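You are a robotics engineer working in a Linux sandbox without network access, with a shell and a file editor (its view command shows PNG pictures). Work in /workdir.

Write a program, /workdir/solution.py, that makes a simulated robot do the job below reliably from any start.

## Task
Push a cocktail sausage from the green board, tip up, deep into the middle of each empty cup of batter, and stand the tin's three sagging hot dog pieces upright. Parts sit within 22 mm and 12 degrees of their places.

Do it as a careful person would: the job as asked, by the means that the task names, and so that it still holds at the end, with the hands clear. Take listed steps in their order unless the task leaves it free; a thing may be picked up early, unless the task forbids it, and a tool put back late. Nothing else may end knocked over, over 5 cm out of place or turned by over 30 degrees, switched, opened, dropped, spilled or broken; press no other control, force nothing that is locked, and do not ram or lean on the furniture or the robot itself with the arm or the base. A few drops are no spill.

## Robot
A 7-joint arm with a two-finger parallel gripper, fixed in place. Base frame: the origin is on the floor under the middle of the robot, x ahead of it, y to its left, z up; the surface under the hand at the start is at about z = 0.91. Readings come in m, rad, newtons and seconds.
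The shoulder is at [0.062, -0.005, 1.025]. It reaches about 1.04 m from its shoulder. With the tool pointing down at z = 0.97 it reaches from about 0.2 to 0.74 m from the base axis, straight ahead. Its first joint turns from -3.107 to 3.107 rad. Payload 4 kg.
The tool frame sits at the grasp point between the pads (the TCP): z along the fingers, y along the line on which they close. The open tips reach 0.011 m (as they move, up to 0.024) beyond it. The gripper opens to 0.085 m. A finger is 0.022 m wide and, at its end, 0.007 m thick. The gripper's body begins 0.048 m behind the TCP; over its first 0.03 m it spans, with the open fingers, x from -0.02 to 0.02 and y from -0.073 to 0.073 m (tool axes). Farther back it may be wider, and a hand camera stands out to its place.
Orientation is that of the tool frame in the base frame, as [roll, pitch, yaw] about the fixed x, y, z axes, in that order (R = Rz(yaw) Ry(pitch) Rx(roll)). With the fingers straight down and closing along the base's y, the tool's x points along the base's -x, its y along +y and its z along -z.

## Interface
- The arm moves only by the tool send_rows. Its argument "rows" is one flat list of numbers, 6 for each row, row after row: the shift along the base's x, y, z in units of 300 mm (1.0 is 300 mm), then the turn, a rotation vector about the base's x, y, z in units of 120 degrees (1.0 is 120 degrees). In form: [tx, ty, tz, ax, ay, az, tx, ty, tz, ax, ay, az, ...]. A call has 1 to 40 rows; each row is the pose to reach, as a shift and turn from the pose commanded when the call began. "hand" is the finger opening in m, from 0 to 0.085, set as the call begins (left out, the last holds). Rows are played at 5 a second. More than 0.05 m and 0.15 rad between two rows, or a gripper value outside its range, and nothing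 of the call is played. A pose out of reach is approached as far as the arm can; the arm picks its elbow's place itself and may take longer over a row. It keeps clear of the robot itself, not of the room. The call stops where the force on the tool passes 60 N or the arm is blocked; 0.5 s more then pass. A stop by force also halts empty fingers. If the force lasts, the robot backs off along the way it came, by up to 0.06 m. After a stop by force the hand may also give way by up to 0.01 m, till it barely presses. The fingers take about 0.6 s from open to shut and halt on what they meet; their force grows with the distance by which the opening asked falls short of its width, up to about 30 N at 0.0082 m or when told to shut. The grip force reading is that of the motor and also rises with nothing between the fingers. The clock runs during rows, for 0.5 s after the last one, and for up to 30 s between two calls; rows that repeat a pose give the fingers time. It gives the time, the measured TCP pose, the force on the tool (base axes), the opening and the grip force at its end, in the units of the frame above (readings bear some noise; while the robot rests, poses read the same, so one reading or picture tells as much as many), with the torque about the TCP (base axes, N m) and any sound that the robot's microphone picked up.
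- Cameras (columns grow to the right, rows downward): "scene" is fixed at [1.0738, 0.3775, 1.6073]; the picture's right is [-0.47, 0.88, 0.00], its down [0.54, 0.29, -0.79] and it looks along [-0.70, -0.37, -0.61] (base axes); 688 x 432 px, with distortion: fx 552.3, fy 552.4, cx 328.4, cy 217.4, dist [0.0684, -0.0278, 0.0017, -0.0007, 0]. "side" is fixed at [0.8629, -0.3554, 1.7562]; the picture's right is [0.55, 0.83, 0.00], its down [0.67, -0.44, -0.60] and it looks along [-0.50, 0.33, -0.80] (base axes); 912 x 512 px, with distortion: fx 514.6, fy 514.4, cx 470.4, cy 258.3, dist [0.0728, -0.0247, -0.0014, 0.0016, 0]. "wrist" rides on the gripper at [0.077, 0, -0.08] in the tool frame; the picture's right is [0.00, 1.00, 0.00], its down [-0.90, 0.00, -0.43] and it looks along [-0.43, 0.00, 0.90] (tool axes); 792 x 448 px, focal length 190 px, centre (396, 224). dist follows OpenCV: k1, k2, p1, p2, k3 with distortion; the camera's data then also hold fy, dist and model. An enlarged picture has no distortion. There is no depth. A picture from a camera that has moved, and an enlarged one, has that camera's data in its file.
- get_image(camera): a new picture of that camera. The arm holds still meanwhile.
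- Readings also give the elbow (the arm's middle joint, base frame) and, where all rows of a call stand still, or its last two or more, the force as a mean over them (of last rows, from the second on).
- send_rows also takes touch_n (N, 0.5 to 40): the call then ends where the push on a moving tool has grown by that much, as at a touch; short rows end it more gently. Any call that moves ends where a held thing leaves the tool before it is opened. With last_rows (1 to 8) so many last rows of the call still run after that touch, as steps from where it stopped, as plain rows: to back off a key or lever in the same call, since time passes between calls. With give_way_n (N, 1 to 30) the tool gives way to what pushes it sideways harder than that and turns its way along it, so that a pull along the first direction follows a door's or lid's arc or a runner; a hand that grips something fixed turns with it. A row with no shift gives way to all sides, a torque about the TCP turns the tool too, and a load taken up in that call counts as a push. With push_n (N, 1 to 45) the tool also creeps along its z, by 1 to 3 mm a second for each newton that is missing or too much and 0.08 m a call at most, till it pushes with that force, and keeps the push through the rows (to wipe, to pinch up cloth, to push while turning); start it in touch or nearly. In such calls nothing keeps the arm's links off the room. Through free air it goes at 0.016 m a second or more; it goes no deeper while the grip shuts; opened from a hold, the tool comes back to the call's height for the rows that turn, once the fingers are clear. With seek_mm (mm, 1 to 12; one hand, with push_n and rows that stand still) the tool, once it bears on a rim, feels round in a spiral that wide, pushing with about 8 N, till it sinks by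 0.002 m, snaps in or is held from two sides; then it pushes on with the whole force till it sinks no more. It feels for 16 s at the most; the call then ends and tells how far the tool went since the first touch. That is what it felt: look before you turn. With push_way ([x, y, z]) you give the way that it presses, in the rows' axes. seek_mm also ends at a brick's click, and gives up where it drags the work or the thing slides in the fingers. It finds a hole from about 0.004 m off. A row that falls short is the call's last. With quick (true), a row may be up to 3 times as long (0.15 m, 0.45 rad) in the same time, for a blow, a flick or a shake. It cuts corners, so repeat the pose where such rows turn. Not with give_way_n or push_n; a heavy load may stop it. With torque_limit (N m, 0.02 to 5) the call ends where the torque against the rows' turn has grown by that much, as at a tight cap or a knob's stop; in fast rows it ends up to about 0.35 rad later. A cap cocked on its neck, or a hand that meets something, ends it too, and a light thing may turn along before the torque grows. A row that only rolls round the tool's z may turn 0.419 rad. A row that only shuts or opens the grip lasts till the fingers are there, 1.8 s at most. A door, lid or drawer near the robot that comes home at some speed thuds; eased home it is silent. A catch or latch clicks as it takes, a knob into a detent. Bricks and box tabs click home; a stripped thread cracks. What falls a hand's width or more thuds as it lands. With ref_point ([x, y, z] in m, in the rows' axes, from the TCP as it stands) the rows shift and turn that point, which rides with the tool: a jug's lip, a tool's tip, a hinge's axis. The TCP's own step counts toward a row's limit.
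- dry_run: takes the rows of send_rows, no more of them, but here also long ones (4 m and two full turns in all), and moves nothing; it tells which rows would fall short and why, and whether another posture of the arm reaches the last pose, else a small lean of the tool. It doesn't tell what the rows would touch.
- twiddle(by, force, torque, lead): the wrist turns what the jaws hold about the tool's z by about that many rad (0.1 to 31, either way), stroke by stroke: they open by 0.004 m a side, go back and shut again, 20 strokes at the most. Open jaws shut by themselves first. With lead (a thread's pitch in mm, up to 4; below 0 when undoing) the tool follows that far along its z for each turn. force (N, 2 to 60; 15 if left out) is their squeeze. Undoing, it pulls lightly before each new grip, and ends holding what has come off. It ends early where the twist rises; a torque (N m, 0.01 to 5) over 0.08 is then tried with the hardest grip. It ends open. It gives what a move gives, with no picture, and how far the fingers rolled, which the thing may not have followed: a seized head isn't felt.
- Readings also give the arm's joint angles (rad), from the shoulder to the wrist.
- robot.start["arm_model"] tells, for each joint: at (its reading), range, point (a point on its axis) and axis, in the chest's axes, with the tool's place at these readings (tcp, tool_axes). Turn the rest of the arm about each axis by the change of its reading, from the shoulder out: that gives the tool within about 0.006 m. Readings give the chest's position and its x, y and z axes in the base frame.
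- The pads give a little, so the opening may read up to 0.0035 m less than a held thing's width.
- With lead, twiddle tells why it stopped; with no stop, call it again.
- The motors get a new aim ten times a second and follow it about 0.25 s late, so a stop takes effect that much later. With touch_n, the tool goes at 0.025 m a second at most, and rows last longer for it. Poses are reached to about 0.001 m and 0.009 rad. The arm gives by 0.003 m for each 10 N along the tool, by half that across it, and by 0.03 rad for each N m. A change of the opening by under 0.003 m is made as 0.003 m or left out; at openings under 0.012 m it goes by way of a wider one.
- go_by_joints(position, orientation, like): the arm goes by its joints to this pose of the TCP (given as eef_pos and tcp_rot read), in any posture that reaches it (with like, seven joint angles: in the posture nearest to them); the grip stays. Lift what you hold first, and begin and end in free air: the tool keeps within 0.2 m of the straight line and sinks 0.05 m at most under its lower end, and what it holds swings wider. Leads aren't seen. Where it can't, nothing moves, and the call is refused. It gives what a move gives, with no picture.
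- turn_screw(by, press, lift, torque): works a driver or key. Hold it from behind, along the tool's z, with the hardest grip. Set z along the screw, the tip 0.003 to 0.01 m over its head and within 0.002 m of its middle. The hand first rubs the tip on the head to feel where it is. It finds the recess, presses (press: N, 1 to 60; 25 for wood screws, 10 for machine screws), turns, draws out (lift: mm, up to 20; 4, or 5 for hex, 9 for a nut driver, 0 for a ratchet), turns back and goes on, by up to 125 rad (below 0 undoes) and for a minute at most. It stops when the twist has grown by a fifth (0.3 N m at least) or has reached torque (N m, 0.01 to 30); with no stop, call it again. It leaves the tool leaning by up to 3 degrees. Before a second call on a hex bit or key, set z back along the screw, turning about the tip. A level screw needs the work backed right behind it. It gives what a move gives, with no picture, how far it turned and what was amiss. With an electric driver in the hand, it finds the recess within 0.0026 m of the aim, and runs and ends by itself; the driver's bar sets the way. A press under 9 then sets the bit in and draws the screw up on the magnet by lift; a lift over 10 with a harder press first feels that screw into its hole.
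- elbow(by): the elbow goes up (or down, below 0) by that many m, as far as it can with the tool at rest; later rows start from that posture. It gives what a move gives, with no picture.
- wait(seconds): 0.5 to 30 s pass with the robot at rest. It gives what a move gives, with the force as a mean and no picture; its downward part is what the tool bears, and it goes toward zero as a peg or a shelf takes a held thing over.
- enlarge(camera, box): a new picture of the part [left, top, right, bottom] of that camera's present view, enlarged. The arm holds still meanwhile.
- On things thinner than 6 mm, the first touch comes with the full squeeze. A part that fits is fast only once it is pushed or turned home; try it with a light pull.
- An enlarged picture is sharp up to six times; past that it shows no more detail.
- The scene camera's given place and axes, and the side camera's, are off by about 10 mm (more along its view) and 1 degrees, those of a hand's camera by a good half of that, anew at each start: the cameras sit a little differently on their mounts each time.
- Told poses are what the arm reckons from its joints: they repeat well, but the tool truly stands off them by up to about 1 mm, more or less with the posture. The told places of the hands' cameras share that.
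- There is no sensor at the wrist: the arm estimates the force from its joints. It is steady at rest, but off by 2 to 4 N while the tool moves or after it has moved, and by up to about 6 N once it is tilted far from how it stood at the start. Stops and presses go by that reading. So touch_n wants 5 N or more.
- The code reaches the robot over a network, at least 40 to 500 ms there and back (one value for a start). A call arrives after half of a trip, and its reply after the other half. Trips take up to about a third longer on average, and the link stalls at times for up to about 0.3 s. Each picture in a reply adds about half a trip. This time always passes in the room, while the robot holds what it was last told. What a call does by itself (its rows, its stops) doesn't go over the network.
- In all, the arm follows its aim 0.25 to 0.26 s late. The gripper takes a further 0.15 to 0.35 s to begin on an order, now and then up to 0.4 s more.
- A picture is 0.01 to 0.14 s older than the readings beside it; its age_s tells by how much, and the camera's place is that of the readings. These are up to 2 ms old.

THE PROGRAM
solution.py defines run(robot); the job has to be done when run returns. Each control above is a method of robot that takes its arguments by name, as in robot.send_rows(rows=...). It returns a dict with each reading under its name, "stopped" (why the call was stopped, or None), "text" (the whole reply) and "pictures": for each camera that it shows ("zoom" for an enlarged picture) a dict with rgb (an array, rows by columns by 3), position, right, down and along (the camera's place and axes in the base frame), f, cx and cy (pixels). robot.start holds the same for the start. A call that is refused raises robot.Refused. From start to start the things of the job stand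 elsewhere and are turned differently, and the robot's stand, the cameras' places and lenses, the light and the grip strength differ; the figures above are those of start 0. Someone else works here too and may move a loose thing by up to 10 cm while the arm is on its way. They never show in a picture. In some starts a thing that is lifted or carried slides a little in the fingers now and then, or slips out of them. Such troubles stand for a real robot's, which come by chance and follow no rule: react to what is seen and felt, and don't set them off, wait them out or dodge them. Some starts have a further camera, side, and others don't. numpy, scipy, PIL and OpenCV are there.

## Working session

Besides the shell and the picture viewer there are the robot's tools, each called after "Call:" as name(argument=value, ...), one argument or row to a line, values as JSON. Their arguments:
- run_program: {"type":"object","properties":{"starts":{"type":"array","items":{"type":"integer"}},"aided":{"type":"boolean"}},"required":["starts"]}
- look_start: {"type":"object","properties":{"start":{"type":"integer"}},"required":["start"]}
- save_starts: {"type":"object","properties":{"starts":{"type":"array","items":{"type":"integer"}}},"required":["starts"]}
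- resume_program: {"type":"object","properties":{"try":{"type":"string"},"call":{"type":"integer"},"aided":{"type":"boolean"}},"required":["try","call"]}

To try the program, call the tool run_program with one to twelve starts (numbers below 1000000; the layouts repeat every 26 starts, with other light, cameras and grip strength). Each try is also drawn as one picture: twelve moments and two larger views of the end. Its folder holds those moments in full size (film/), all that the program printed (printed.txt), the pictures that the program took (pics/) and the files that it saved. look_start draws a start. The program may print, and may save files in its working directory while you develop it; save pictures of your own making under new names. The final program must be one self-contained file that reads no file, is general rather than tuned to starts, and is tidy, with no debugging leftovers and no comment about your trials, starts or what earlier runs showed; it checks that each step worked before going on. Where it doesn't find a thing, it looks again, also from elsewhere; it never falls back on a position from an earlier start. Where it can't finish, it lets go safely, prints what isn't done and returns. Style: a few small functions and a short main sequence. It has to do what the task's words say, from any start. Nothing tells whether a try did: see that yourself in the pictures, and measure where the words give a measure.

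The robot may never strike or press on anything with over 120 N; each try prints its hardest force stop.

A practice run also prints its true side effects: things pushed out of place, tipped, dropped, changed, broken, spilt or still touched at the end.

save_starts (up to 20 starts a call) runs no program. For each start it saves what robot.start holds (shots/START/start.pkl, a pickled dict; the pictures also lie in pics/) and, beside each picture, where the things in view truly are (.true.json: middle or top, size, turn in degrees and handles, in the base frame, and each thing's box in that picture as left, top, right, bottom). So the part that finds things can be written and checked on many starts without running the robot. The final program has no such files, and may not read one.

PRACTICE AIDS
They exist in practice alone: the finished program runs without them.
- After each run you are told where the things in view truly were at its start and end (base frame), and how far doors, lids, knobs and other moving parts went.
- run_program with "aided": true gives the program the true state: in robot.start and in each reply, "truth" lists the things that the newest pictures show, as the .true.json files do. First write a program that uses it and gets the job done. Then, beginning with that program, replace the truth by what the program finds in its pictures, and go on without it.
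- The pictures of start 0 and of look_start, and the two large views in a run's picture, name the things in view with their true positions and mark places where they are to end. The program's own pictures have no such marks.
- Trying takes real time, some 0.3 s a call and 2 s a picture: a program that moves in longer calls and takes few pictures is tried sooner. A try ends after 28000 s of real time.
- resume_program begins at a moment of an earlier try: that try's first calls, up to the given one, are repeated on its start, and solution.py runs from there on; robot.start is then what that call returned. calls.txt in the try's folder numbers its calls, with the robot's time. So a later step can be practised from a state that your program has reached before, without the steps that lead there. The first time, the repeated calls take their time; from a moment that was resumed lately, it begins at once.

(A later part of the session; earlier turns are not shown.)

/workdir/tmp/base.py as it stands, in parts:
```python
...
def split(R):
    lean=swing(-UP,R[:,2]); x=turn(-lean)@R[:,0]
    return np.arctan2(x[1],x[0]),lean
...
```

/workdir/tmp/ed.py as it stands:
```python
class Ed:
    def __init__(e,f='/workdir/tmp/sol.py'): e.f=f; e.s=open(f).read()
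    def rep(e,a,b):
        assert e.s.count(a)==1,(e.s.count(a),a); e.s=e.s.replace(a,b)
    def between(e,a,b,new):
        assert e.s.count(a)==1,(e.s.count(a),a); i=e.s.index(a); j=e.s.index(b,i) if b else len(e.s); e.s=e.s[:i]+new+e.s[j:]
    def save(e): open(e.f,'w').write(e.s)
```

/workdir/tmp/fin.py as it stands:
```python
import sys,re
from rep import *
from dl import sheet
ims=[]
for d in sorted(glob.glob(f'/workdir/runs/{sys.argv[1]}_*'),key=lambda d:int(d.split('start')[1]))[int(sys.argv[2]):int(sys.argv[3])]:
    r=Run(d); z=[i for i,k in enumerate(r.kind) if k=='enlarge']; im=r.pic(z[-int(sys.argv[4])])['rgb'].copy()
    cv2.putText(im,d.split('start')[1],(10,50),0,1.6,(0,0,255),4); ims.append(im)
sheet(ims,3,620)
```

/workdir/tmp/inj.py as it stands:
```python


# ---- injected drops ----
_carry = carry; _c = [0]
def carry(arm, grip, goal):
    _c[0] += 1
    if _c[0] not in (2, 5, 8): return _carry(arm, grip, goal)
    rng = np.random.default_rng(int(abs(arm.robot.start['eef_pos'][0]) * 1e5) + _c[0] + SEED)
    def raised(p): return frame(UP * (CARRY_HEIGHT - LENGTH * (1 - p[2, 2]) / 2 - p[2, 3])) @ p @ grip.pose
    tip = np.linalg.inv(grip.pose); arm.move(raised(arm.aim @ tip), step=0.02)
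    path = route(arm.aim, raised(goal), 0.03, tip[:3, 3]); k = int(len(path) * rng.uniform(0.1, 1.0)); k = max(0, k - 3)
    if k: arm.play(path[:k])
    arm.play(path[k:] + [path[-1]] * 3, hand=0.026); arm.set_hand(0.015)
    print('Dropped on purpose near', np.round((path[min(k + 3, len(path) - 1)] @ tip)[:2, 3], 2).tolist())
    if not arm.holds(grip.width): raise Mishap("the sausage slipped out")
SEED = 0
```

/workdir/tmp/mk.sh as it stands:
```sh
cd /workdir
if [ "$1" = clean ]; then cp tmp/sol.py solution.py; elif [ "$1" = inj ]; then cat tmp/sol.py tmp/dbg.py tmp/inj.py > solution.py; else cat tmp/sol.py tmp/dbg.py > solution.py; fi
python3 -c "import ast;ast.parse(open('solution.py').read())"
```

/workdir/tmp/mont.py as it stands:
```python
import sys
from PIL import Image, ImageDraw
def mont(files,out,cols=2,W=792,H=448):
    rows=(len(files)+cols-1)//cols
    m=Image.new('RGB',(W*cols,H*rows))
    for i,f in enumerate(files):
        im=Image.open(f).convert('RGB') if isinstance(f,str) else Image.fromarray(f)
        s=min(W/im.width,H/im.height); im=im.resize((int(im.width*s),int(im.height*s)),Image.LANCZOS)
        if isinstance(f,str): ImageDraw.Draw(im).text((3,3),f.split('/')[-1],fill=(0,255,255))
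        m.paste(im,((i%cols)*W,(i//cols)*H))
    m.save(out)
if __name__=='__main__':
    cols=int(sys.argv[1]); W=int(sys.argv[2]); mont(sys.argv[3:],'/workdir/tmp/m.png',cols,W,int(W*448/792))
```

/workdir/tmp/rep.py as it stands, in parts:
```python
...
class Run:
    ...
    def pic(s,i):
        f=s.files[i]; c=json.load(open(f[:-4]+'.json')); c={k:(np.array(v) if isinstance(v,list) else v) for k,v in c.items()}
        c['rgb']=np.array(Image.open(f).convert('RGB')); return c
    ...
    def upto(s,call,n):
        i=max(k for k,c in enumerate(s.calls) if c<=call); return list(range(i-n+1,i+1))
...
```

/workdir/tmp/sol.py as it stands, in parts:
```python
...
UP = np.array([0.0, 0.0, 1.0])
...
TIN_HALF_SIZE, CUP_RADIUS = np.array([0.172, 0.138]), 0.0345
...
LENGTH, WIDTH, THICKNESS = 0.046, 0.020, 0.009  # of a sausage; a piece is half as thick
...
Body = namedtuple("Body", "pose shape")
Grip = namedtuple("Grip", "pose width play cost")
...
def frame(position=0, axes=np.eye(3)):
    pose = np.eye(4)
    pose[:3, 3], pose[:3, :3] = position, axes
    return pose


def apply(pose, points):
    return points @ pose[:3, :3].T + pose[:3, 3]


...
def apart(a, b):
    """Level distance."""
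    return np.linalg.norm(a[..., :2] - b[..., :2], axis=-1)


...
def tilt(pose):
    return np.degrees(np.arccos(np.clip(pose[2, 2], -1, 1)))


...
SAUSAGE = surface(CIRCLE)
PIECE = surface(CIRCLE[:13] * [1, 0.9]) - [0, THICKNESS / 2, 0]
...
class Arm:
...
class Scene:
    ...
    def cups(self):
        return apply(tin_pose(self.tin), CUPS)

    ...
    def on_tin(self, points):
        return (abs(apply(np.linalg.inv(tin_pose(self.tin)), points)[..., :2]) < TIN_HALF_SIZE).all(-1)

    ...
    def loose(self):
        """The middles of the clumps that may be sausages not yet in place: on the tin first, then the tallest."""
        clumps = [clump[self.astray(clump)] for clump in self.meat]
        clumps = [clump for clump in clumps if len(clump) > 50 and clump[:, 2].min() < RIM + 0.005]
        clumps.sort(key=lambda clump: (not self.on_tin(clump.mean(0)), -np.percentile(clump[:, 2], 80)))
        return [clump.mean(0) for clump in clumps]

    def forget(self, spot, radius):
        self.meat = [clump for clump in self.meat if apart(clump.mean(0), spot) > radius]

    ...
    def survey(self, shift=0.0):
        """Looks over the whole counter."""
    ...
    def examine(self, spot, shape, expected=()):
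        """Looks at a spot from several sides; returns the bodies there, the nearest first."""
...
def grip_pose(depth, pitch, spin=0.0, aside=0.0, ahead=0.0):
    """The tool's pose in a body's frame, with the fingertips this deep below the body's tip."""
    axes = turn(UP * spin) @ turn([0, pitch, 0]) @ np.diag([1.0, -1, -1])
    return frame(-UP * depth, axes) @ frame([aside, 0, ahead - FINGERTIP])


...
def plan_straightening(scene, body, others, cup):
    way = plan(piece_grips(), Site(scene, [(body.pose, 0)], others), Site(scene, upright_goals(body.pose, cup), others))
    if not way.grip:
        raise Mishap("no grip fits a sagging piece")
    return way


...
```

```bash
cd /workdir/tmp && cp sol.py sol_v2.py && python3 - <<'E'
from ed import Ed
e=Ed()
e.rep('''        by_edges = quarter % 2
        cost = 0.3 * by_edges + pitch**2 + (aside / 0.012) ** 2 + 80 * (0.018 - depth)
        yield Grip(grip_pose(depth, pitch, quarter * np.pi / 2, aside), WIDTH if by_edges else THICKNESS, 0.01, cost)
''','''        pose = grip_pose(depth, pitch, quarter * np.pi / 2, aside)
        cost = pitch**2 + (aside / 0.012) ** 2 + 80 * (0.018 - depth)
        if quarter % 2:  # by the edges of the flat face
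            yield Grip(frame([0, -THICKNESS / 2, 0]) @ pose, WIDTH, 0.01, cost + 0.3)
        else:
            yield Grip(pose, THICKNESS, 0.01, cost)
''')
e.save()
E
cat > t38.py <<'E'
# replay the real piece examinations and plan them again
from rep import *
import re
from multiprocessing import Pool
class R: start=dict(eef_pos=[.4,0,1.2],tcp_rot=[np.pi,0,0])
def f(d):
    r=Run(d); T=open(d+'/trace.txt').read(); last=int(re.findall(r'\[(\d+)\] survey',T)[-1]); sc=r.survey(); out=[]
    sc.meat=[c for c in sc.meat if sc.on_tin(c.mean(0))]+[apply(frame([*sc.cups[k][:2],.96]),SAUSAGE) for k in (0,1,2,3,4,5,6,9,10)]
    seen=set()
    for m in re.finditer(r'\[(\d+)\] examine \[(.*?)939.5\]',T):
        k=int(apart(sc.cups,np.array(m[2].split(),float)/1000).argmin())
        if k in seen: continue
        seen.add(k); it=iter(r.upto(int(m[1]),5)); sc.arm=Arm(R); sc.arm.look=lambda *a: r.pic(next(it))
        B=[b for b in sc.examine(sc.cups[k],PIECE) if apart(apply(b.pose,-UP*.04),sc.cups[k])<CUP_RADIUS]; sc.forget(sc.cups[k],.042); w,*o=sorted(B,key=lambda b:-tilt(b.pose)); s=[]
        while tilt(w.pose)>12:
            p=plan_straightening(sc,w,o,sc.cups[k]); t=apply(np.linalg.inv(p.grip.pose),np.array([0,-THICKNESS/2*(p.grip.width>.01),0]))*1000
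            s.append('c%.1f w%.0f p%.0f x%.0f'%(p.cost,p.grip.width*1000,180-tilt(p.grip.pose),t[0])); w=Body(p.goal,PIECE)
        sc.meat+=[apply(b.pose,PIECE) for b in [w]+o]; out.append('%d: '%k+' > '.join(s))
    return d[-8:]+'  '+' | '.join(out)
for o in Pool(2).imap(f,sorted(glob.glob('/workdir/runs/01[78]*'))): print(o,flush=True)
E
OMP_NUM_THREADS=1 timeout 570 python3 t38.py 2>&1 | tail -30
```

```text
_start62  8: c2.8 w9 p30 x11 | 11: c5.1 w9 p8 x-2 | 7: c5.3 w20 p8 x-2
_start63  7: c4.6 w20 p15 x3 | 8: c2.3 w9 p15 x-8 | 11: c9.9 w9 p30 x-7 > c4.1 w9 p15 x0
_start68  7: c5.1 w20 p15 x0 | 8: c2.4 w9 p22 x-9 | 11: c4.9 w9 p30 x0
_start71  8: c2.2 w9 p15 x-11 | 11: c4.3 w9 p22 x2 | 7: c5.6 w20 p0 x0
_start73  7: c5.3 w20 p22 x2 | 8: c2.3 w9 p8 x-9 | 11: c4.9 w9 p22 x-1
_start74  7: c5.3 w20 p0 x0 | 8: c2.0 w9 p15 x-8 | 11: c4.1 w9 p22 x2
_start78  8: c2.2 w9 p15 x-8 | 11: c4.4 w9 p8 x-2 | 7: c5.0 w20 p22 x2
_start80  8: c2.4 w9 p8 x-9 | 11: c5.2 w9 p22 x-1 | 7: c5.6 w20 p8 x-2
start105  7: c4.9 w20 p8 x2 | 8: c2.2 w9 p22 x-9 | 11: c4.3 w9 p8 x-2
start107  7: c4.5 w20 p15 x3 | 8: c2.7 w9 p15 x-4 | 11: c4.1 w9 p22 x2
start109  7: c5.6 w20 p22 x2 | 8: c2.3 w9 p15 x-11 | 11: c5.2 w9 p22 x-1
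start111  7: c5.4 w20 p22 x2 | 8: c2.2 w9 p15 x-11 | 11: c5.0 w9 p8 x-2
start112  7: c5.7 w20 p8 x-2 | 8: c2.5 w9 p22 x-9 | 11: c5.2 w9 p30 x0
start116  7: c5.4 w20 p8 x-2 | 8: c2.3 w9 p15 x-11 | 11: c4.6 w9 p22 x-1
start117  7: c5.3 w20 p22 x2 | 8: c2.2 w9 p22 x-9 | 11: c5.0 w9 p15 x0
start118  7: c4.8 w20 p8 x2 | 8: c2.1 w9 p15 x-8 | 11: c4.6 w9 p22 x2
start121  7: c5.5 w20 p22 x2 | 8: c2.2 w9 p15 x-11 | 11: c4.6 w9 p15 x0
start127  7: c5.4 w20 p22 x2 | 8: c2.2 w9 p15 x-11 | 11: c4.2 w9 p22 x2
start128  7: c4.4 w20 p8 x2 | 8: c2.1 w9 p15 x-8 | 11: c4.1 w9 p15 x0
_start89  7: c4.6 w20 p8 x2 | 8: c2.2 w9 p22 x-9 | 11: c9.9 w9 p30 x-7 > c4.4 w9 p15 x0
```

```bash
cd /workdir/tmp && cat > t39.py <<'E'
from rep import *
from multiprocessing import Pool
def f(d):
    sc=Run(d).survey(); n=[sum(np.sum(apart(c,sc.cups[k])<.025) for c in sc.meat if c[:,2].min()<.95) for k in range(12)]
    s=sorted(n); return '%s:%d/%d(%d)'%(d.split('start')[1],s[-3],s[-4],len(sc.loose()))
print(*Pool(2).map(f,sorted(glob.glob('/workdir/runs/01[5-8]*'))))
E
OMP_NUM_THREADS=1 timeout 570 python3 t39.py 2>&1 | tail
```

```text
16:111/0(9) 36:100/0(9) 37:249/0(9) 39:195/0(9) 43:108/0(9) 45:174/0(9) 48:186/0(9) 49:210/0(9) 16:106/0(9) 26:113/0(8) 27:85/0(9) 28:119/0(9) 29:177/0(9) 30:115/0(9) 33:125/0(9) 34:85/0(9) 62:145/0(9) 63:227/0(9) 68:94/0(9) 71:149/0(9) 73:64/0(9) 74:175/0(9) 78:110/0(8) 80:131/0(9) 105:80/0(9) 107:155/0(9) 109:183/0(9) 111:173/0(9) 112:101/0(9) 116:100/0(9) 117:217/0(9) 118:165/0(9) 121:101/0(9) 127:176/0(9) 128:128/0(9) 89:195/0(9)
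```

View /workdir/runs/018_start112/film.png

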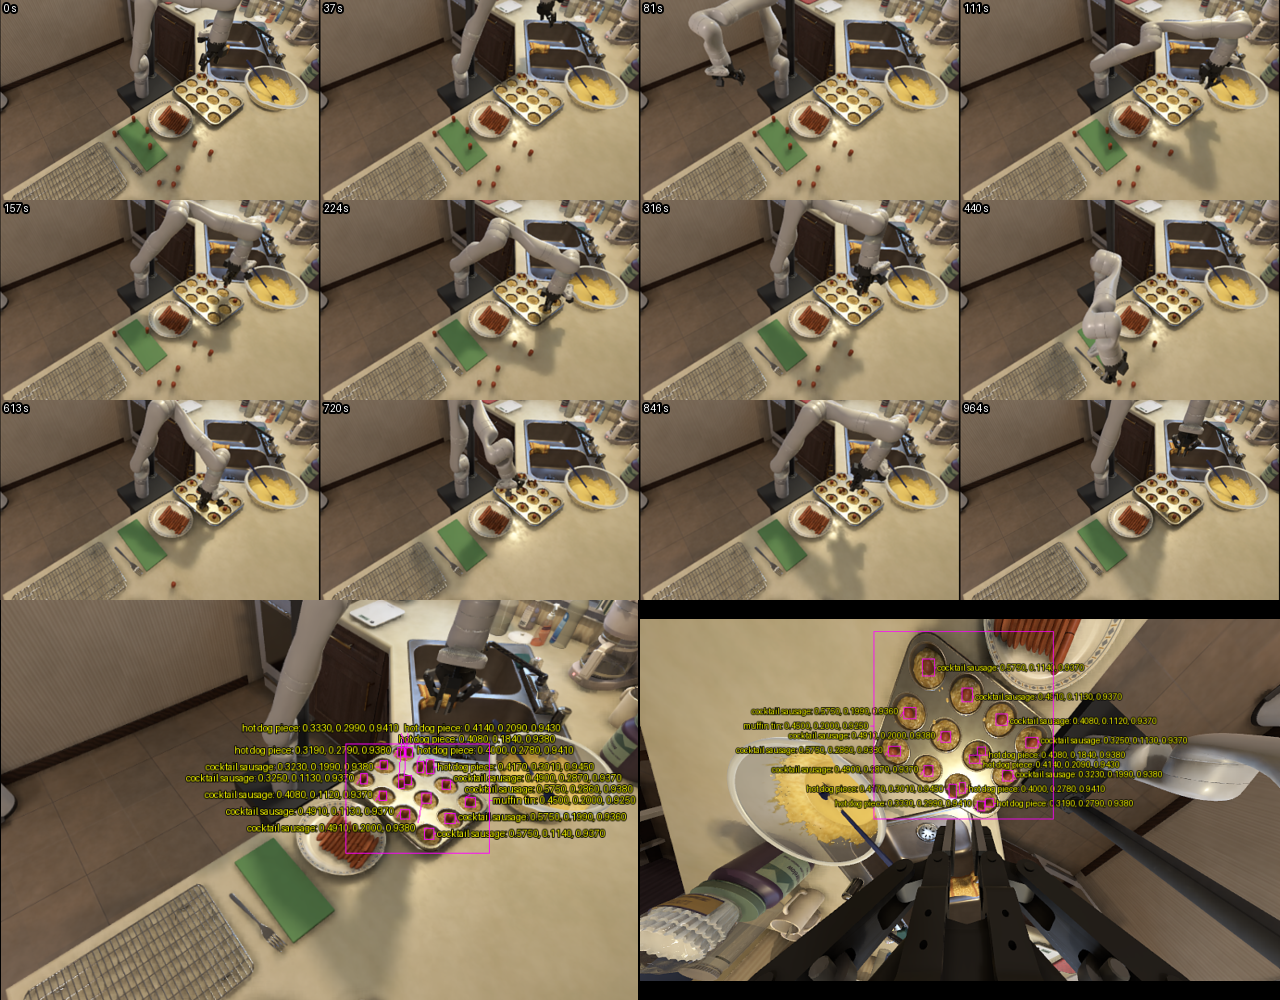

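```bash
cd /workdir && sh tmp/mk.sh clean && awk 'length>120' solution.py | wc -l && grep -n "truth\|open(\|pickle\|print(" solution.py; python3 - <<'E'
import ast,re
s=open('/workdir/solution.py').read(); t=ast.parse(s)
names=set()
for n in ast.walk(t):
    if isinstance(n,(ast.FunctionDef,ast.ClassDef)): names.add(n.name)
    if isinstance(n,(ast.Import,ast.ImportFrom)): names|={a.asname or a.name for a in n.names}
for n in t.body:
    if isinstance(n,ast.Assign): names|={x.id for x in ast.walk(n.targets[0]) if isinstance(x,ast.Name)}
print('used once only:',[k for k in names if len(re.findall(r'\b'+k+r'\b',s))<2])
E
md5sum solution.py
```

```text
0
916:        print(f"Not done: cup {cup + 1} was not seen with {job}.")
932:            print("Looking again:", mishap)
used once only: []
f254ada221ea461306c0f2aa6713e25b  solution.py
```

Call:
run_program(
  starts=[1044,2008,3207,4175,5218,6520,7305,8331,9370,10416,11701,12748],
)

```text
start 1044: the program ran to its end; ended at 811 s after 488 calls; force stops 0; side effects: none; picture: runs/019_start1044/film.png
truly, at the start (base frame, m): cocktail sausage middle [0.589, 0.056, 0.933], turned 52.0 degrees; cocktail sausage middle [0.552, 0.234, 0.942], turned 156.0 degrees; cocktail sausage middle [0.603, 0.255, 0.942], turned -164.0 degrees; cocktail sausage middle [0.445, 0.102, 0.933], turned -86.0 degrees; cocktail sausage middle [0.549, 0.163, 0.942], turned 178.0 degrees; cocktail sausage middle [0.504, 0.574, 0.933], turned -18.0 degrees; cocktail sausage middle [0.578, 0.012, 0.933], turned 56.0 degrees; cocktail sausage middle [0.709, 0.453, 0.933], turned 164.0 degrees; cocktail sausage middle [0.635, 0.425, 0.933], turned -177.0 degrees; hot dog piece middle [0.098, 0.489, 0.94], turned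 -107.0 degrees; hot dog piece middle [0.151, 0.543, 0.944], turned -173.0 degrees; hot dog piece middle [0.234, 0.479, 0.942], turned -141.0 degrees; hot dog piece middle [0.216, 0.511, 0.943], turned 53.0 degrees; hot dog piece middle [0.095, 0.518, 0.941], turned 45.0 degrees; muffin tin middle [0.247, 0.531, 0.925], turned 45.0 degrees; hot dog piece middle [0.153, 0.578, 0.945], turned 31.0 degrees
truly, at the end (base frame, m): cocktail sausage middle [0.397, 0.558, 0.937], turned 127.0 degrees; cocktail sausage middle [0.336, 0.619, 0.937], turned -84.0 degrees; cocktail sausage middle [0.216, 0.62, 0.936], turned -74.0 degrees; cocktail sausage middle [0.277, 0.56, 0.936], turned -71.0 degrees; cocktail sausage middle [0.275, 0.679, 0.937], turned -92.0 degrees; cocktail sausage middle [0.339, 0.499, 0.936], turned 41.0 degrees; cocktail sausage middle [0.159, 0.441, 0.936], turned 130.0 degrees; cocktail sausage middle [0.279, 0.439, 0.937], turned -151.0 degrees; cocktail sausage middle [0.22, 0.38, 0.937], turned -102.0 degrees; hot dog piece middle [0.103, 0.492, 0.938], turned -105.0 degrees; hot dog piece middle [0.157, 0.55, 0.941], turned -166.0 degrees; hot dog piece middle [0.228, 0.488, 0.938], turned -139.0 degrees; hot dog piece middle [0.216, 0.511, 0.943], turned 53.0 degrees; hot dog piece middle [0.153, 0.578, 0.945], turned 31.0 degrees; muffin tin middle [0.247, 0.531, 0.925], turned 45.0 degrees; hot dog piece middle [0.095, 0.518, 0.941], turned 45.0 degrees
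truly, parts that move: dial turns from 0 (shut) to 355 (open) degrees: 0 at the start, 0 to 0 on the way, 0 at the end

start 2008: the program ran to its end; ended at 870 s after 490 calls; force stops 0; side effects: none; picture: runs/019_start2008/film.png
truly, at the start (base frame, m): cocktail sausage middle [0.445, 0.1, 0.933], turned 1.0 degrees; cocktail sausage middle [0.535, 0.189, 0.942], turned 100.0 degrees; cocktail sausage middle [0.728, 0.435, 0.933], turned 135.0 degrees; cocktail sausage middle [0.734, 0.324, 0.933], turned -49.0 degrees; cocktail sausage middle [0.549, 0.23, 0.942], turned 167.0 degrees; cocktail sausage middle [0.583, 0.181, 0.942], turned -176.0 degrees; cocktail sausage middle [0.606, 0.368, 0.933], turned -129.0 degrees; cocktail sausage middle [0.646, 0.301, 0.942], turned 17.0 degrees; cocktail sausage middle [0.664, 0.231, 0.942], turned 159.0 degrees; hot dog piece middle [0.098, 0.489, 0.94], turned -107.0 degrees; hot dog piece middle [0.151, 0.543, 0.944], turned -173.0 degrees; hot dog piece middle [0.234, 0.479, 0.942], turned -141.0 degrees; hot dog piece middle [0.216, 0.511, 0.943], turned 53.0 degrees; hot dog piece middle [0.095, 0.518, 0.941], turned 45.0 degrees; hot dog piece middle [0.359, 0.308, 0.92], turned -119.0 degrees; muffin tin middle [0.247, 0.531, 0.925], turned 45.0 degrees
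truly, at the end (base frame, m): cocktail sausage middle [0.397, 0.558, 0.936], turned 61.0 degrees; cocktail sausage middle [0.275, 0.681, 0.936], turned 174.0 degrees; cocktail sausage middle [0.22, 0.38, 0.937], turned -121.0 degrees; cocktail sausage middle [0.338, 0.499, 0.937], turned 26.0 degrees; cocktail sausage middle [0.215, 0.621, 0.936], turned -59.0 degrees; cocktail sausage middle [0.336, 0.619, 0.936], turned -86.0 degrees; cocktail sausage middle [0.279, 0.439, 0.937], turned -83.0 degrees; cocktail sausage middle [0.277, 0.559, 0.936], turned 107.0 degrees; cocktail sausage middle [0.159, 0.441, 0.937], turned -96.0 degrees; hot dog piece middle [0.102, 0.491, 0.937], turned -105.0 degrees; hot dog piece middle [0.159, 0.548, 0.941], turned -166.0 degrees; hot dog piece middle [0.229, 0.488, 0.938], turned -139.0 degrees; hot dog piece middle [0.216, 0.511, 0.943], turned 53.0 degrees; hot dog piece middle [0.153, 0.578, 0.945], turned 31.0 degrees; muffin tin middle [0.247, 0.531, 0.925], turned 45.0 degrees; hot dog piece middle [0.095, 0.518, 0.941], turned 45.0 degrees
truly, parts that move: dial turns from 0 (shut) to 355 (open) degrees: 0 at the start, 0 to 0 on the way, 0 at the end

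start 3207: the program ran to its end; ended at 774 s after 487 calls; force stops 0; side effects: none; picture: runs/019_start3207/film.png
truly, at the start (base frame, m): cocktail sausage middle [0.63, 0.258, 0.942], turned -47.0 degrees; cocktail sausage middle [0.576, 0.533, 0.933], turned -154.0 degrees; cocktail sausage middle [0.493, 0.05, 0.933], turned 69.0 degrees; cocktail sausage middle [0.553, 0.173, 0.942], turned 118.0 degrees; cocktail sausage middle [0.464, 0.099, 0.933], turned 65.0 degrees; cocktail sausage middle [0.571, 0.022, 0.933], turned 102.0 degrees; cocktail sausage middle [0.611, 0.299, 0.942], turned 177.0 degrees; cocktail sausage middle [0.508, 0.454, 0.933], turned -56.0 degrees; cocktail sausage middle [0.644, 0.322, 0.942], turned 110.0 degrees; hot dog piece middle [0.098, 0.489, 0.94], turned -107.0 degrees; hot dog piece middle [0.151, 0.543, 0.944], turned -173.0 degrees; hot dog piece middle [0.234, 0.479, 0.942], turned -141.0 degrees; hot dog piece middle [0.413, 0.279, 0.919], turned 61.0 degrees; hot dog piece middle [0.435, 0.289, 0.921], turned -119.0 degrees; hot dog piece middle [0.446, 0.297, 0.921], turned -119.0 degrees; hot dog piece middle [0.359, 0.308, 0.92], turned -119.0 degrees
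truly, at the end (base frame, m): cocktail sausage middle [0.276, 0.68, 0.936], turned -32.0 degrees; cocktail sausage middle [0.339, 0.498, 0.936], turned -94.0 degrees; cocktail sausage middle [0.22, 0.38, 0.936], turned 115.0 degrees; cocktail sausage middle [0.216, 0.621, 0.937], turned -137.0 degrees; cocktail sausage middle [0.277, 0.56, 0.936], turned 141.0 degrees; cocktail sausage middle [0.398, 0.558, 0.936], turned 177.0 degrees; cocktail sausage middle [0.159, 0.441, 0.936], turned -93.0 degrees; cocktail sausage middle [0.28, 0.439, 0.936], turned -71.0 degrees; cocktail sausage middle [0.337, 0.619, 0.936], turned -175.0 degrees; hot dog piece middle [0.103, 0.491, 0.938], turned -103.0 degrees; hot dog piece middle [0.158, 0.548, 0.941], turned -167.0 degrees; hot dog piece middle [0.229, 0.488, 0.938], turned -138.0 degrees; hot dog piece middle [0.216, 0.511, 0.943], turned 53.0 degrees; hot dog piece middle [0.153, 0.578, 0.945], turned 31.0 degrees; hot dog piece middle [0.095, 0.518, 0.941], turned 45.0 degrees; muffin tin middle [0.247, 0.531, 0.925], turned 45.0 degrees

start 4175: the program ran to its end; ended at 787 s after 478 calls; force stops 0; side effects: none; picture: runs/019_start4175/film.png
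truly, at the start (base frame, m): cocktail sausage middle [0.524, -0.147, 0.942], turned 37.0 degrees; cocktail sausage middle [0.615, -0.068, 0.933], turned -64.0 degrees; cocktail sausage middle [0.683, -0.222, 0.933], turned 178.0 degrees; cocktail sausage middle [0.657, 0.018, 0.933], turned 56.0 degrees; cocktail sausage middle [0.639, -0.18, 0.933], turned -55.0 degrees; cocktail sausage middle [0.493, -0.213, 0.942], turned 21.0 degrees; cocktail sausage middle [0.32, -0.149, 0.942], turned -58.0 degrees; cocktail sausage middle [0.34, -0.272, 0.933], turned 102.0 degrees; cocktail sausage middle [0.546, -0.191, 0.942], turned -83.0 degrees; hot dog piece middle [0.315, 0.376, 0.94], turned -152.0 degrees; hot dog piece middle [0.391, 0.377, 0.944], turned 142.0 degrees; hot dog piece middle [0.404, 0.273, 0.942], turned 174.0 degrees; prep board middle [0.446, -0.174, 0.914], turned 0.0 degrees; fork middle [0.48, -0.275, 0.921], turned 8.0 degrees; hot dog piece middle [0.426, -0.005, 0.921], turned -164.0 degrees; hot dog piece middle [0.412, -0.004, 0.921], turned -164.0 degrees
truly, at the end (base frame, m): cocktail sausage middle [0.324, 0.3, 0.937], turned 52.0 degrees; cocktail sausage middle [0.492, 0.213, 0.936], turned -64.0 degrees; cocktail sausage middle [0.408, 0.213, 0.937], turned -137.0 degrees; cocktail sausage middle [0.324, 0.214, 0.936], turned 56.0 degrees; cocktail sausage middle [0.576, 0.213, 0.936], turned -40.0 degrees; cocktail sausage middle [0.575, 0.386, 0.936], turned 111.0 degrees; cocktail sausage middle [0.492, 0.387, 0.936], turned -28.0 degrees; cocktail sausage middle [0.491, 0.3, 0.936], turned 162.0 degrees; cocktail sausage middle [0.575, 0.299, 0.936], turned -7.0 degrees; hot dog piece middle [0.319, 0.376, 0.937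], turned -149.0 degrees; hot dog piece middle [0.4, 0.378, 0.941], turned 147.0 degrees; hot dog piece middle [0.407, 0.284, 0.938], turned 178.0 degrees; hot dog piece middle [0.414, 0.309, 0.943], turned 8.0 degrees; hot dog piece middle [0.417, 0.401, 0.945], turned -14.0 degrees; muffin tin middle [0.45, 0.3, 0.925], turned 0.0 degrees; hot dog piece middle [0.333, 0.399, 0.941], turned 0.0 degrees
truly, parts that move: dial turns from 0 (shut) to 355 (open) degrees: 0 at the start, 0 to 0 on the way, 0 at the end

start 5218: the program ran to its end; ended at 887 s after 480 calls; force stops 0; side effects: none; picture: runs/019_start5218/film.png
truly, at the start (base frame, m): cocktail sausage middle [0.286, -0.197, 0.933], turned 165.0 degrees; cocktail sausage middle [0.676, -0.226, 0.933], turned 29.0 degrees; cocktail sausage middle [0.503, -0.22, 0.942], turned 141.0 degrees; cocktail sausage middle [0.612, 0.104, 0.933], turned -112.0 degrees; cocktail sausage middle [0.74, -0.131, 0.933], turned -7.0 degrees; cocktail sausage middle [0.628, -0.104, 0.933], turned 176.0 degrees; cocktail sausage middle [0.69, -0.133, 0.933], turned -8.0 degrees; cocktail sausage middle [0.583, 0.061, 0.933], turned -166.0 degrees; cocktail sausage middle [0.347, -0.156, 0.942], turned -95.0 degrees; hot dog piece middle [0.315, 0.376, 0.94], turned -152.0 degrees; hot dog piece middle [0.391, 0.377, 0.944], turned 142.0 degrees; hot dog piece middle [0.404, 0.273, 0.942], turned 174.0 degrees; hot dog piece middle [0.412, -0.004, 0.921], turned -164.0 degrees; hot dog piece middle [0.39, 0.006, 0.919], turned 16.0 degrees; hot dog piece middle [0.426, -0.005, 0.921], turned -164.0 degrees; hot dog piece middle [0.395, 0.055, 0.921], turned 16.0 degrees
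truly, at the end (base frame, m): cocktail sausage middle [0.576, 0.299, 0.936], turned -75.0 degrees; cocktail sausage middle [0.493, 0.299, 0.937], turned 120.0 degrees; cocktail sausage middle [0.491, 0.386, 0.936], turned 176.0 degrees; cocktail sausage middle [0.324, 0.213, 0.937], turned -112.0 degrees; cocktail sausage middle [0.324, 0.298, 0.937], turned 69.0 degrees; cocktail sausage middle [0.491, 0.213, 0.937], turned -169.0 degrees; cocktail sausage middle [0.408, 0.212, 0.937], turned 37.0 degrees; cocktail sausage middle [0.575, 0.213, 0.936], turned 179.0 degrees; cocktail sausage middle [0.575, 0.386, 0.936], turned -94.0 degrees; hot dog piece middle [0.319, 0.376, 0.938], turned -150.0 degrees; hot dog piece middle [0.4, 0.378, 0.941], turned 148.0 degrees; hot dog piece middle [0.407, 0.284, 0.938], turned 177.0 degrees; hot dog piece middle [0.414, 0.309, 0.943], turned 8.0 degrees; hot dog piece middle [0.417, 0.401, 0.945], turned -14.0 degrees; muffin tin middle [0.45, 0.3, 0.925], turned 0.0 degrees; hot dog piece middle [0.333, 0.399, 0.941], turned 0.0 degrees
truly, parts that move: dial turns from 0 (shut) to 355 (open) degrees: 0 at the start, 0 to 0 on the way, 0 at the end

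start 6520: the program ran to its end; ended at 811 s after 479 calls; force stops 0; side effects: none; picture: runs/019_start6520/film.png
truly, at the start (base frame, m): cocktail sausage middle [0.446, -0.155, 0.942], turned 67.0 degrees; cocktail sausage middle [0.283, -0.221, 0.933], turned 86.0 degrees; cocktail sausage middle [0.323, -0.279, 0.933], turned -85.0 degrees; cocktail sausage middle [0.579, 0.115, 0.933], turned -70.0 degrees; cocktail sausage middle [0.291, -0.173, 0.933], turned 52.0 degrees; cocktail sausage middle [0.642, -0.188, 0.933], turned 74.0 degrees; cocktail sausage middle [0.643, -0.268, 0.933], turned -105.0 degrees; cocktail sausage middle [0.484, -0.176, 0.942], turned 12.0 degrees; cocktail sausage middle [0.564, -0.181, 0.942], turned -130.0 degrees; hot dog piece middle [0.315, 0.376, 0.94], turned -152.0 degrees; hot dog piece middle [0.391, 0.377, 0.944], turned 142.0 degrees; hot dog piece middle [0.404, 0.273, 0.942], turned 174.0 degrees; hot dog piece middle [0.333, 0.399, 0.941], turned 0.0 degrees; hot dog piece middle [0.414, 0.309, 0.943], turned 8.0 degrees; hot dog piece middle [0.417, 0.401, 0.945], turned -14.0 degrees; muffin tin middle [0.45, 0.3, 0.925], turned 0.0 degrees
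truly, at the end (base frame, m): cocktail sausage middle [0.576, 0.387, 0.938], turned 172.0 degrees; cocktail sausage middle [0.492, 0.301, 0.937], turned 116.0 degrees; cocktail sausage middle [0.324, 0.215, 0.937], turned -39.0 degrees; cocktail sausage middle [0.574, 0.214, 0.936], turned -130.0 degrees; cocktail sausage middle [0.325, 0.302, 0.937], turned -113.0 degrees; cocktail sausage middle [0.492, 0.215, 0.937], turned 119.0 degrees; cocktail sausage middle [0.409, 0.215, 0.937], turned -46.0 degrees; cocktail sausage middle [0.491, 0.388, 0.938], turned 26.0 degrees; cocktail sausage middle [0.575, 0.301, 0.937], turned -85.0 degrees; hot dog piece middle [0.319, 0.376, 0.938], turned -151.0 degrees; hot dog piece middle [0.4, 0.378, 0.941], turned 148.0 degrees; hot dog piece middle [0.407, 0.283, 0.939], turned 176.0 degrees; hot dog piece middle [0.414, 0.309, 0.943], turned 8.0 degrees; hot dog piece middle [0.417, 0.401, 0.945], turned -14.0 degrees; muffin tin middle [0.45, 0.3, 0.925], turned 0.0 degrees; hot dog piece middle [0.333, 0.399, 0.941], turned 0.0 degrees
truly, parts that move: dial turns from 0 (shut) to 355 (open) degrees: 0 at the start, 0 to 0 on the way, 0 at the end

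start 7305: the program ran to its end; ended at 985 s after 478 calls; force stops 0; side effects: none; picture: runs/019_start7305/film.png
truly, at the start (base frame, m): cocktail sausage middle [0.384, -0.143, 0.942], turned -90.0 degrees; cocktail sausage middle [0.4, -0.271, 0.933], turned -178.0 degrees; cocktail sausage middle [0.721, -0.031, 0.933], turned 77.0 degrees; cocktail sausage middle [0.596, -0.2, 0.942], turned -175.0 degrees; cocktail sausage middle [0.663, -0.084, 0.933], turned -117.0 degrees; cocktail sausage middle [0.441, -0.17, 0.942], turned 17.0 degrees; cocktail sausage middle [0.441, -0.214, 0.942], turned 50.0 degrees; cocktail sausage middle [0.765, 0.095, 0.933], turned 144.0 degrees; cocktail sausage middle [0.331, -0.028, 0.933], turned 45.0 degrees; hot dog piece middle [0.365, 0.376, 0.94], turned -152.0 degrees; hot dog piece middle [0.441, 0.377, 0.944], turned 142.0 degrees; hot dog piece middle [0.454, 0.273, 0.942], turned 174.0 degrees; hot dog piece middle [0.383, 0.399, 0.941], turned 0.0 degrees; hot dog piece middle [0.464, 0.309, 0.943], turned 8.0 degrees; hot dog piece middle [0.467, 0.401, 0.945], turned -14.0 degrees; muffin tin middle [0.5, 0.3, 0.925], turned 0.0 degrees
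truly, at the end (base frame, m): cocktail sausage middle [0.626, 0.3, 0.936], turned 60.0 degrees; cocktail sausage middle [0.374, 0.213, 0.936], turned -133.0 degrees; cocktail sausage middle [0.542, 0.213, 0.936], turned 107.0 degrees; cocktail sausage middle [0.374, 0.3, 0.938], turned -160.0 degrees; cocktail sausage middle [0.626, 0.213, 0.937], turned -117.0 degrees; cocktail sausage middle [0.625, 0.387, 0.936], turned 137.0 degrees; cocktail sausage middle [0.541, 0.387, 0.937], turned 80.0 degrees; cocktail sausage middle [0.458, 0.213, 0.936], turned -170.0 degrees; cocktail sausage middle [0.542, 0.3, 0.937], turned 30.0 degrees; hot dog piece middle [0.369, 0.375, 0.938], turned -149.0 degrees; hot dog piece middle [0.449, 0.378, 0.941], turned 149.0 degrees; hot dog piece middle [0.456, 0.284, 0.938], turned 177.0 degrees; hot dog piece middle [0.464, 0.309, 0.943], turned 8.0 degrees; hot dog piece middle [0.467, 0.401, 0.945], turned -14.0 degrees; muffin tin middle [0.5, 0.3, 0.925], turned 0.0 degrees; hot dog piece middle [0.383, 0.399, 0.941], turned 0.0 degrees
truly, parts that move: dial turns from 0 (shut) to 355 (open) degrees: 0 at the start, 0 to 0 on the way, 0 at the end

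start 8331: the program ran to its end; ended at 961 s after 496 calls; force stops 0; side effects: none; picture: runs/019_start8331/film.png
truly, at the start (base frame, m): cocktail sausage middle [0.68, 0.284, 0.933], turned 71.0 degrees; cocktail sausage middle [0.531, 0.23, 0.942], turned 89.0 degrees; cocktail sausage middle [0.348, 0.066, 0.933], turned 169.0 degrees; cocktail sausage middle [0.473, 0.408, 0.933], turned -64.0 degrees; cocktail sausage middle [0.456, -0.013, 0.933], turned 39.0 degrees; cocktail sausage middle [0.409, 0.02, 0.933], turned 175.0 degrees; cocktail sausage middle [0.537, 0.385, 0.933], turned 127.0 degrees; cocktail sausage middle [0.534, 0.329, 0.933], turned 60.0 degrees; cocktail sausage middle [0.656, 0.367, 0.933], turned 30.0 degrees; hot dog piece middle [-0.008, 0.453, 0.94], turned -107.0 degrees; hot dog piece middle [0.045, 0.507, 0.944], turned -173.0 degrees; hot dog piece middle [0.128, 0.443, 0.942], turned -141.0 degrees; hot dog piece middle [0.253, 0.273, 0.92], turned -119.0 degrees; hot dog piece middle [0.276, 0.283, 0.921], turned 61.0 degrees; hot dog piece middle [0.287, 0.291, 0.921], turned 62.0 degrees; hot dog piece middle [0.291, 0.303, 0.921], turned 62.0 degrees
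truly, at the end (base frame, m): cocktail sausage middle [0.173, 0.404, 0.936], turned 116.0 degrees; cocktail sausage middle [0.169, 0.645, 0.936], turned 179.0 degrees; cocktail sausage middle [0.11, 0.585, 0.936], turned 169.0 degrees; cocktail sausage middle [0.292, 0.522, 0.936], turned -50.0 degrees; cocktail sausage middle [0.052, 0.406, 0.936], turned 159.0 degrees; cocktail sausage middle [0.23, 0.584, 0.936], turned -110.0 degrees; cocktail sausage middle [0.232, 0.463, 0.936], turned 127.0 degrees; cocktail sausage middle [0.17, 0.524, 0.936], turned 45.0 degrees; cocktail sausage middle [0.114, 0.345, 0.936], turned 150.0 degrees; hot dog piece middle [-0.004, 0.457, 0.938], turned -105.0 degrees; hot dog piece middle [0.05, 0.514, 0.941], turned -167.0 degrees; hot dog piece middle [0.122, 0.453, 0.938], turned -139.0 degrees; hot dog piece middle [0.11, 0.476, 0.943], turned 53.0 degrees; hot dog piece middle [0.047, 0.543, 0.945], turned 31.0 degrees; muffin tin middle [0.141, 0.495, 0.925], turned 45.0 degrees; hot dog piece middle [-0.011, 0.483, 0.941], turned 45.0 degrees
truly, parts that move: dial turns from 0 (shut) to 355 (open) degrees: 0 at the start, 0 to 0 on the way, 0 at the end

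start 9370: the program ran to its end; ended at 1122 s after 535 calls; force stops 0; side effects: none; picture: runs/019_start9370/film.png
truly, at the start (base frame, m): cocktail sausage middle [0.599, 0.008, 0.933], turned -105.0 degrees; cocktail sausage middle [0.236, -0.024, 0.933], turned 105.0 degrees; cocktail sausage middle [0.278, 0.041, 0.942], turned -42.0 degrees; cocktail sausage middle [0.533, 0.196, 0.933], turned 44.0 degrees; cocktail sausage middle [0.379, 0.026, 0.942], turned 156.0 degrees; cocktail sausage middle [0.603, 0.179, 0.933], turned -130.0 degrees; cocktail sausage middle [0.366, 0.123, 0.942], turned -167.0 degrees; cocktail sausage middle [0.509, 0.098, 0.92], turned -83.0 degrees; cocktail sausage middle [0.554, 0.271, 0.933], turned 56.0 degrees; hot dog piece middle [0.215, 0.626, 0.94], turned -152.0 degrees; hot dog piece middle [0.291, 0.627, 0.944], turned 142.0 degrees; hot dog piece middle [0.304, 0.523, 0.942], turned 174.0 degrees; hot dog piece middle [0.383, 0.27, 0.921], turned -164.0 degrees; hot dog piece middle [0.374, 0.258, 0.921], turned -163.0 degrees; hot dog piece middle [0.361, 0.257, 0.921], turned -164.0 degrees; hot dog piece middle [0.395, 0.272, 0.921], turned -164.0 degrees
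truly, at the end (base frame, m): cocktail sausage middle [0.476, 0.463, 0.936], turned -105.0 degrees; cocktail sausage middle [0.224, 0.55, 0.937], turned 120.0 degrees; cocktail sausage middle [0.476, 0.636, 0.936], turned -117.0 degrees; cocktail sausage middle [0.392, 0.55, 0.936], turned 89.0 degrees; cocktail sausage middle [0.476, 0.551, 0.936], turned 111.0 degrees; cocktail sausage middle [0.392, 0.463, 0.936], turned -146.0 degrees; cocktail sausage middle [0.393, 0.637, 0.937], turned -32.0 degrees; cocktail sausage middle [0.308, 0.463, 0.936], turned -162.0 degrees; cocktail sausage middle [0.225, 0.463, 0.936], turned 131.0 degrees; hot dog piece middle [0.218, 0.625, 0.938], turned -148.0 degrees; hot dog piece middle [0.301, 0.627, 0.941], turned 148.0 degrees; hot dog piece middle [0.307, 0.534, 0.938], turned 178.0 degrees; hot dog piece middle [0.314, 0.559, 0.943], turned 8.0 degrees; muffin tin middle [0.35, 0.55, 0.925], turned 0.0 degrees; hot dog piece middle [0.317, 0.651, 0.945], turned -14.0 degrees; hot dog piece middle [0.233, 0.649, 0.941], turned 0.0 degrees
truly, parts that move: dial turns from 0 (shut) to 355 (open) degrees: 0 at the start, 0 to 0 on the way, 0 at the end

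start 10416: the program ran to its end; ended at 897 s after 570 calls; force stops 0; side effects: none; picture: runs/019_start10416/film.png
truly, at the start (base frame, m): cocktail sausage middle [0.467, 0.013, 0.942], turned 22.0 degrees; cocktail sausage middle [0.486, -0.069, 0.933], turned -155.0 degrees; cocktail sausage middle [0.616, 0.238, 0.92], turned -47.0 degrees; cocktail sausage middle [0.502, 0.113, 0.942], turned -50.0 degrees; cocktail sausage middle [0.592, 0.149, 0.942], turned -62.0 degrees; cocktail sausage middle [0.546, 0.434, 0.933], turned -127.0 degrees; cocktail sausage middle [0.443, -0.041, 0.933], turned -57.0 degrees; cocktail sausage middle [0.741, 0.319, 0.933], turned 108.0 degrees; cocktail sausage middle [0.554, 0.128, 0.942], turned 156.0 degrees; hot dog piece middle [0.063, 0.383, 0.94], turned -107.0 degrees; hot dog piece middle [0.116, 0.437, 0.944], turned -173.0 degrees; hot dog piece middle [0.199, 0.373, 0.942], turned -141.0 degrees; hot dog piece middle [0.324, 0.202, 0.92], turned -119.0 degrees; hot dog piece middle [0.347, 0.212, 0.921], turned 61.0 degrees; hot dog piece middle [0.361, 0.232, 0.921], turned 62.0 degrees; hot dog piece middle [0.357, 0.22, 0.921], turned 62.0 degrees
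truly, at the end (base frame, m): cocktail sausage middle [0.181, 0.516, 0.937], turned 37.0 degrees; cocktail sausage middle [0.241, 0.454, 0.936], turned -96.0 degrees; cocktail sausage middle [0.243, 0.333, 0.938], turned 101.0 degrees; cocktail sausage middle [0.3, 0.512, 0.936], turned 55.0 degrees; cocktail sausage middle [0.123, 0.335, 0.936], turned 43.0 degrees; cocktail sausage middle [0.302, 0.393, 0.937], turned -98.0 degrees; cocktail sausage middle [0.362, 0.451, 0.936], turned -11.0 degrees; cocktail sausage middle [0.184, 0.274, 0.937], turned 48.0 degrees; cocktail sausage middle [0.24, 0.574, 0.937], turned -110.0 degrees; hot dog piece middle [0.066, 0.385, 0.938], turned -106.0 degrees; hot dog piece middle [0.121, 0.444, 0.941], turned -167.0 degrees; hot dog piece middle [0.193, 0.382, 0.938], turned -137.0 degrees; hot dog piece middle [0.18, 0.405, 0.943], turned 53.0 degrees; hot dog piece middle [0.118, 0.472, 0.945], turned 31.0 degrees; muffin tin middle [0.212, 0.425, 0.925], turned 45.0 degrees; hot dog piece middle [0.06, 0.412, 0.941], turned 45.0 degrees
truly, parts that move: dial turns from 0 (shut) to 355 (open) degrees: 0 at the start, 0 to 0 on the way, 0 at the end
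Looking again: it is no longer where it was seen

start 11701: the program ran to its end; ended at 789 s after 478 calls; force stops 0; side effects: none; picture: runs/019_start11701/film.png
truly, at the start (base frame, m): cocktail sausage middle [0.638, -0.021, 0.933], turned 171.0 degrees; cocktail sausage middle [0.572, -0.135, 0.942], turned 97.0 degrees; cocktail sausage middle [0.355, -0.289, 0.933], turned -85.0 degrees; cocktail sausage middle [0.479, -0.162, 0.942], turned 47.0 degrees; cocktail sausage middle [0.297, -0.128, 0.933], turned -90.0 degrees; cocktail sausage middle [0.353, -0.18, 0.942], turned 85.0 degrees; cocktail sausage middle [0.535, -0.168, 0.942], turned -102.0 degrees; cocktail sausage middle [0.677, 0.104, 0.933], turned -85.0 degrees; cocktail sausage middle [0.671, -0.17, 0.933], turned -57.0 degrees; hot dog piece middle [0.315, 0.376, 0.94], turned -152.0 degrees; hot dog piece middle [0.391, 0.377, 0.944], turned 142.0 degrees; hot dog piece middle [0.404, 0.273, 0.942], turned 174.0 degrees; hot dog piece middle [0.333, 0.399, 0.941], turned 0.0 degrees; hot dog piece middle [0.414, 0.309, 0.943], turned 8.0 degrees; hot dog piece middle [0.417, 0.401, 0.945], turned -14.0 degrees; muffin tin middle [0.45, 0.3, 0.925], turned 0.0 degrees
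truly, at the end (base frame, m): cocktail sausage middle [0.325, 0.213, 0.936], turned 171.0 degrees; cocktail sausage middle [0.324, 0.3, 0.936], turned 112.0 degrees; cocktail sausage middle [0.575, 0.214, 0.936], turned -40.0 degrees; cocktail sausage middle [0.575, 0.387, 0.937], turned 122.0 degrees; cocktail sausage middle [0.49, 0.299, 0.936], turned -60.0 degrees; cocktail sausage middle [0.491, 0.386, 0.937], turned 115.0 degrees; cocktail sausage middle [0.575, 0.3, 0.937], turned -87.0 degrees; cocktail sausage middle [0.493, 0.213, 0.937], turned -99.0 degrees; cocktail sausage middle [0.409, 0.213, 0.937], turned -42.0 degrees; hot dog piece middle [0.319, 0.376, 0.937], turned -149.0 degrees; hot dog piece middle [0.4, 0.378, 0.941], turned 148.0 degrees; hot dog piece middle [0.408, 0.285, 0.938], turned 176.0 degrees; hot dog piece middle [0.414, 0.309, 0.943], turned 8.0 degrees; hot dog piece middle [0.417, 0.401, 0.945], turned -14.0 degrees; muffin tin middle [0.45, 0.3, 0.925], turned 0.0 degrees; hot dog piece middle [0.333, 0.399, 0.941], turned 0.0 degrees
truly, parts that move: dial turns from 0 (shut) to 355 (open) degrees: 0 at the start, 0 to 0 on the way, 0 at the end

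start 12748: the program ran to its end; ended at 932 s after 477 calls; force stops 0; side effects: none; picture: runs/019_start12748/film.png
truly, at the start (base frame, m): cocktail sausage middle [0.652, -0.325, 0.933], turned 109.0 degrees; cocktail sausage middle [0.42, -0.216, 0.942], turned -173.0 degrees; cocktail sausage middle [0.618, -0.075, 0.933], turned 93.0 degrees; cocktail sausage middle [0.655, -0.221, 0.933], turned 157.0 degrees; cocktail sausage middle [0.693, -0.281, 0.933], turned -63.0 degrees; cocktail sausage middle [0.321, -0.233, 0.942], turned 67.0 degrees; cocktail sausage middle [0.33, -0.356, 0.933], turned 173.0 degrees; cocktail sausage middle [0.498, -0.257, 0.942], turned -85.0 degrees; cocktail sausage middle [0.695, -0.048, 0.933], turned 179.0 degrees; hot dog piece middle [0.315, 0.276, 0.94], turned -152.0 degrees; hot dog piece middle [0.391, 0.277, 0.944], turned 142.0 degrees; hot dog piece middle [0.404, 0.173, 0.942], turned 174.0 degrees; hot dog piece middle [0.414, 0.209, 0.943], turned 8.0 degrees; muffin tin middle [0.45, 0.2, 0.925], turned 0.0 degrees; hot dog piece middle [0.333, 0.299, 0.941], turned 0.0 degrees; hot dog piece middle [0.417, 0.301, 0.945], turned -14.0 degrees
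truly, at the end (base frame, m): cocktail sausage middle [0.576, 0.114, 0.936], turned 139.0 degrees; cocktail sausage middle [0.492, 0.287, 0.936], turned -82.0 degrees; cocktail sausage middle [0.324, 0.114, 0.936], turned 93.0 degrees; cocktail sausage middle [0.491, 0.201, 0.937], turned -173.0 degrees; cocktail sausage middle [0.408, 0.113, 0.937], turned 47.0 degrees; cocktail sausage middle [0.575, 0.287, 0.936], turned -173.0 degrees; cocktail sausage middle [0.324, 0.201, 0.937], turned -100.0 degrees; cocktail sausage middle [0.574, 0.2, 0.936], turned -23.0 degrees; cocktail sausage middle [0.49, 0.114, 0.936], turned 179.0 degrees; hot dog piece middle [0.319, 0.276, 0.937], turned -151.0 degrees; hot dog piece middle [0.4, 0.278, 0.941], turned 148.0 degrees; hot dog piece middle [0.406, 0.184, 0.938], turned 177.0 degrees; hot dog piece middle [0.414, 0.209, 0.943], turned 8.0 degrees; hot dog piece middle [0.417, 0.301, 0.945], turned -14.0 degrees; muffin tin middle [0.45, 0.2, 0.925], turned 0.0 degrees; hot dog piece middle [0.333, 0.299, 0.941], turned 0.0 degrees
truly, parts that move: dial turns from 0 (shut) to 355 (open) degrees: 0 at the start, 0 to 0 on the way, 0 at the end
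```

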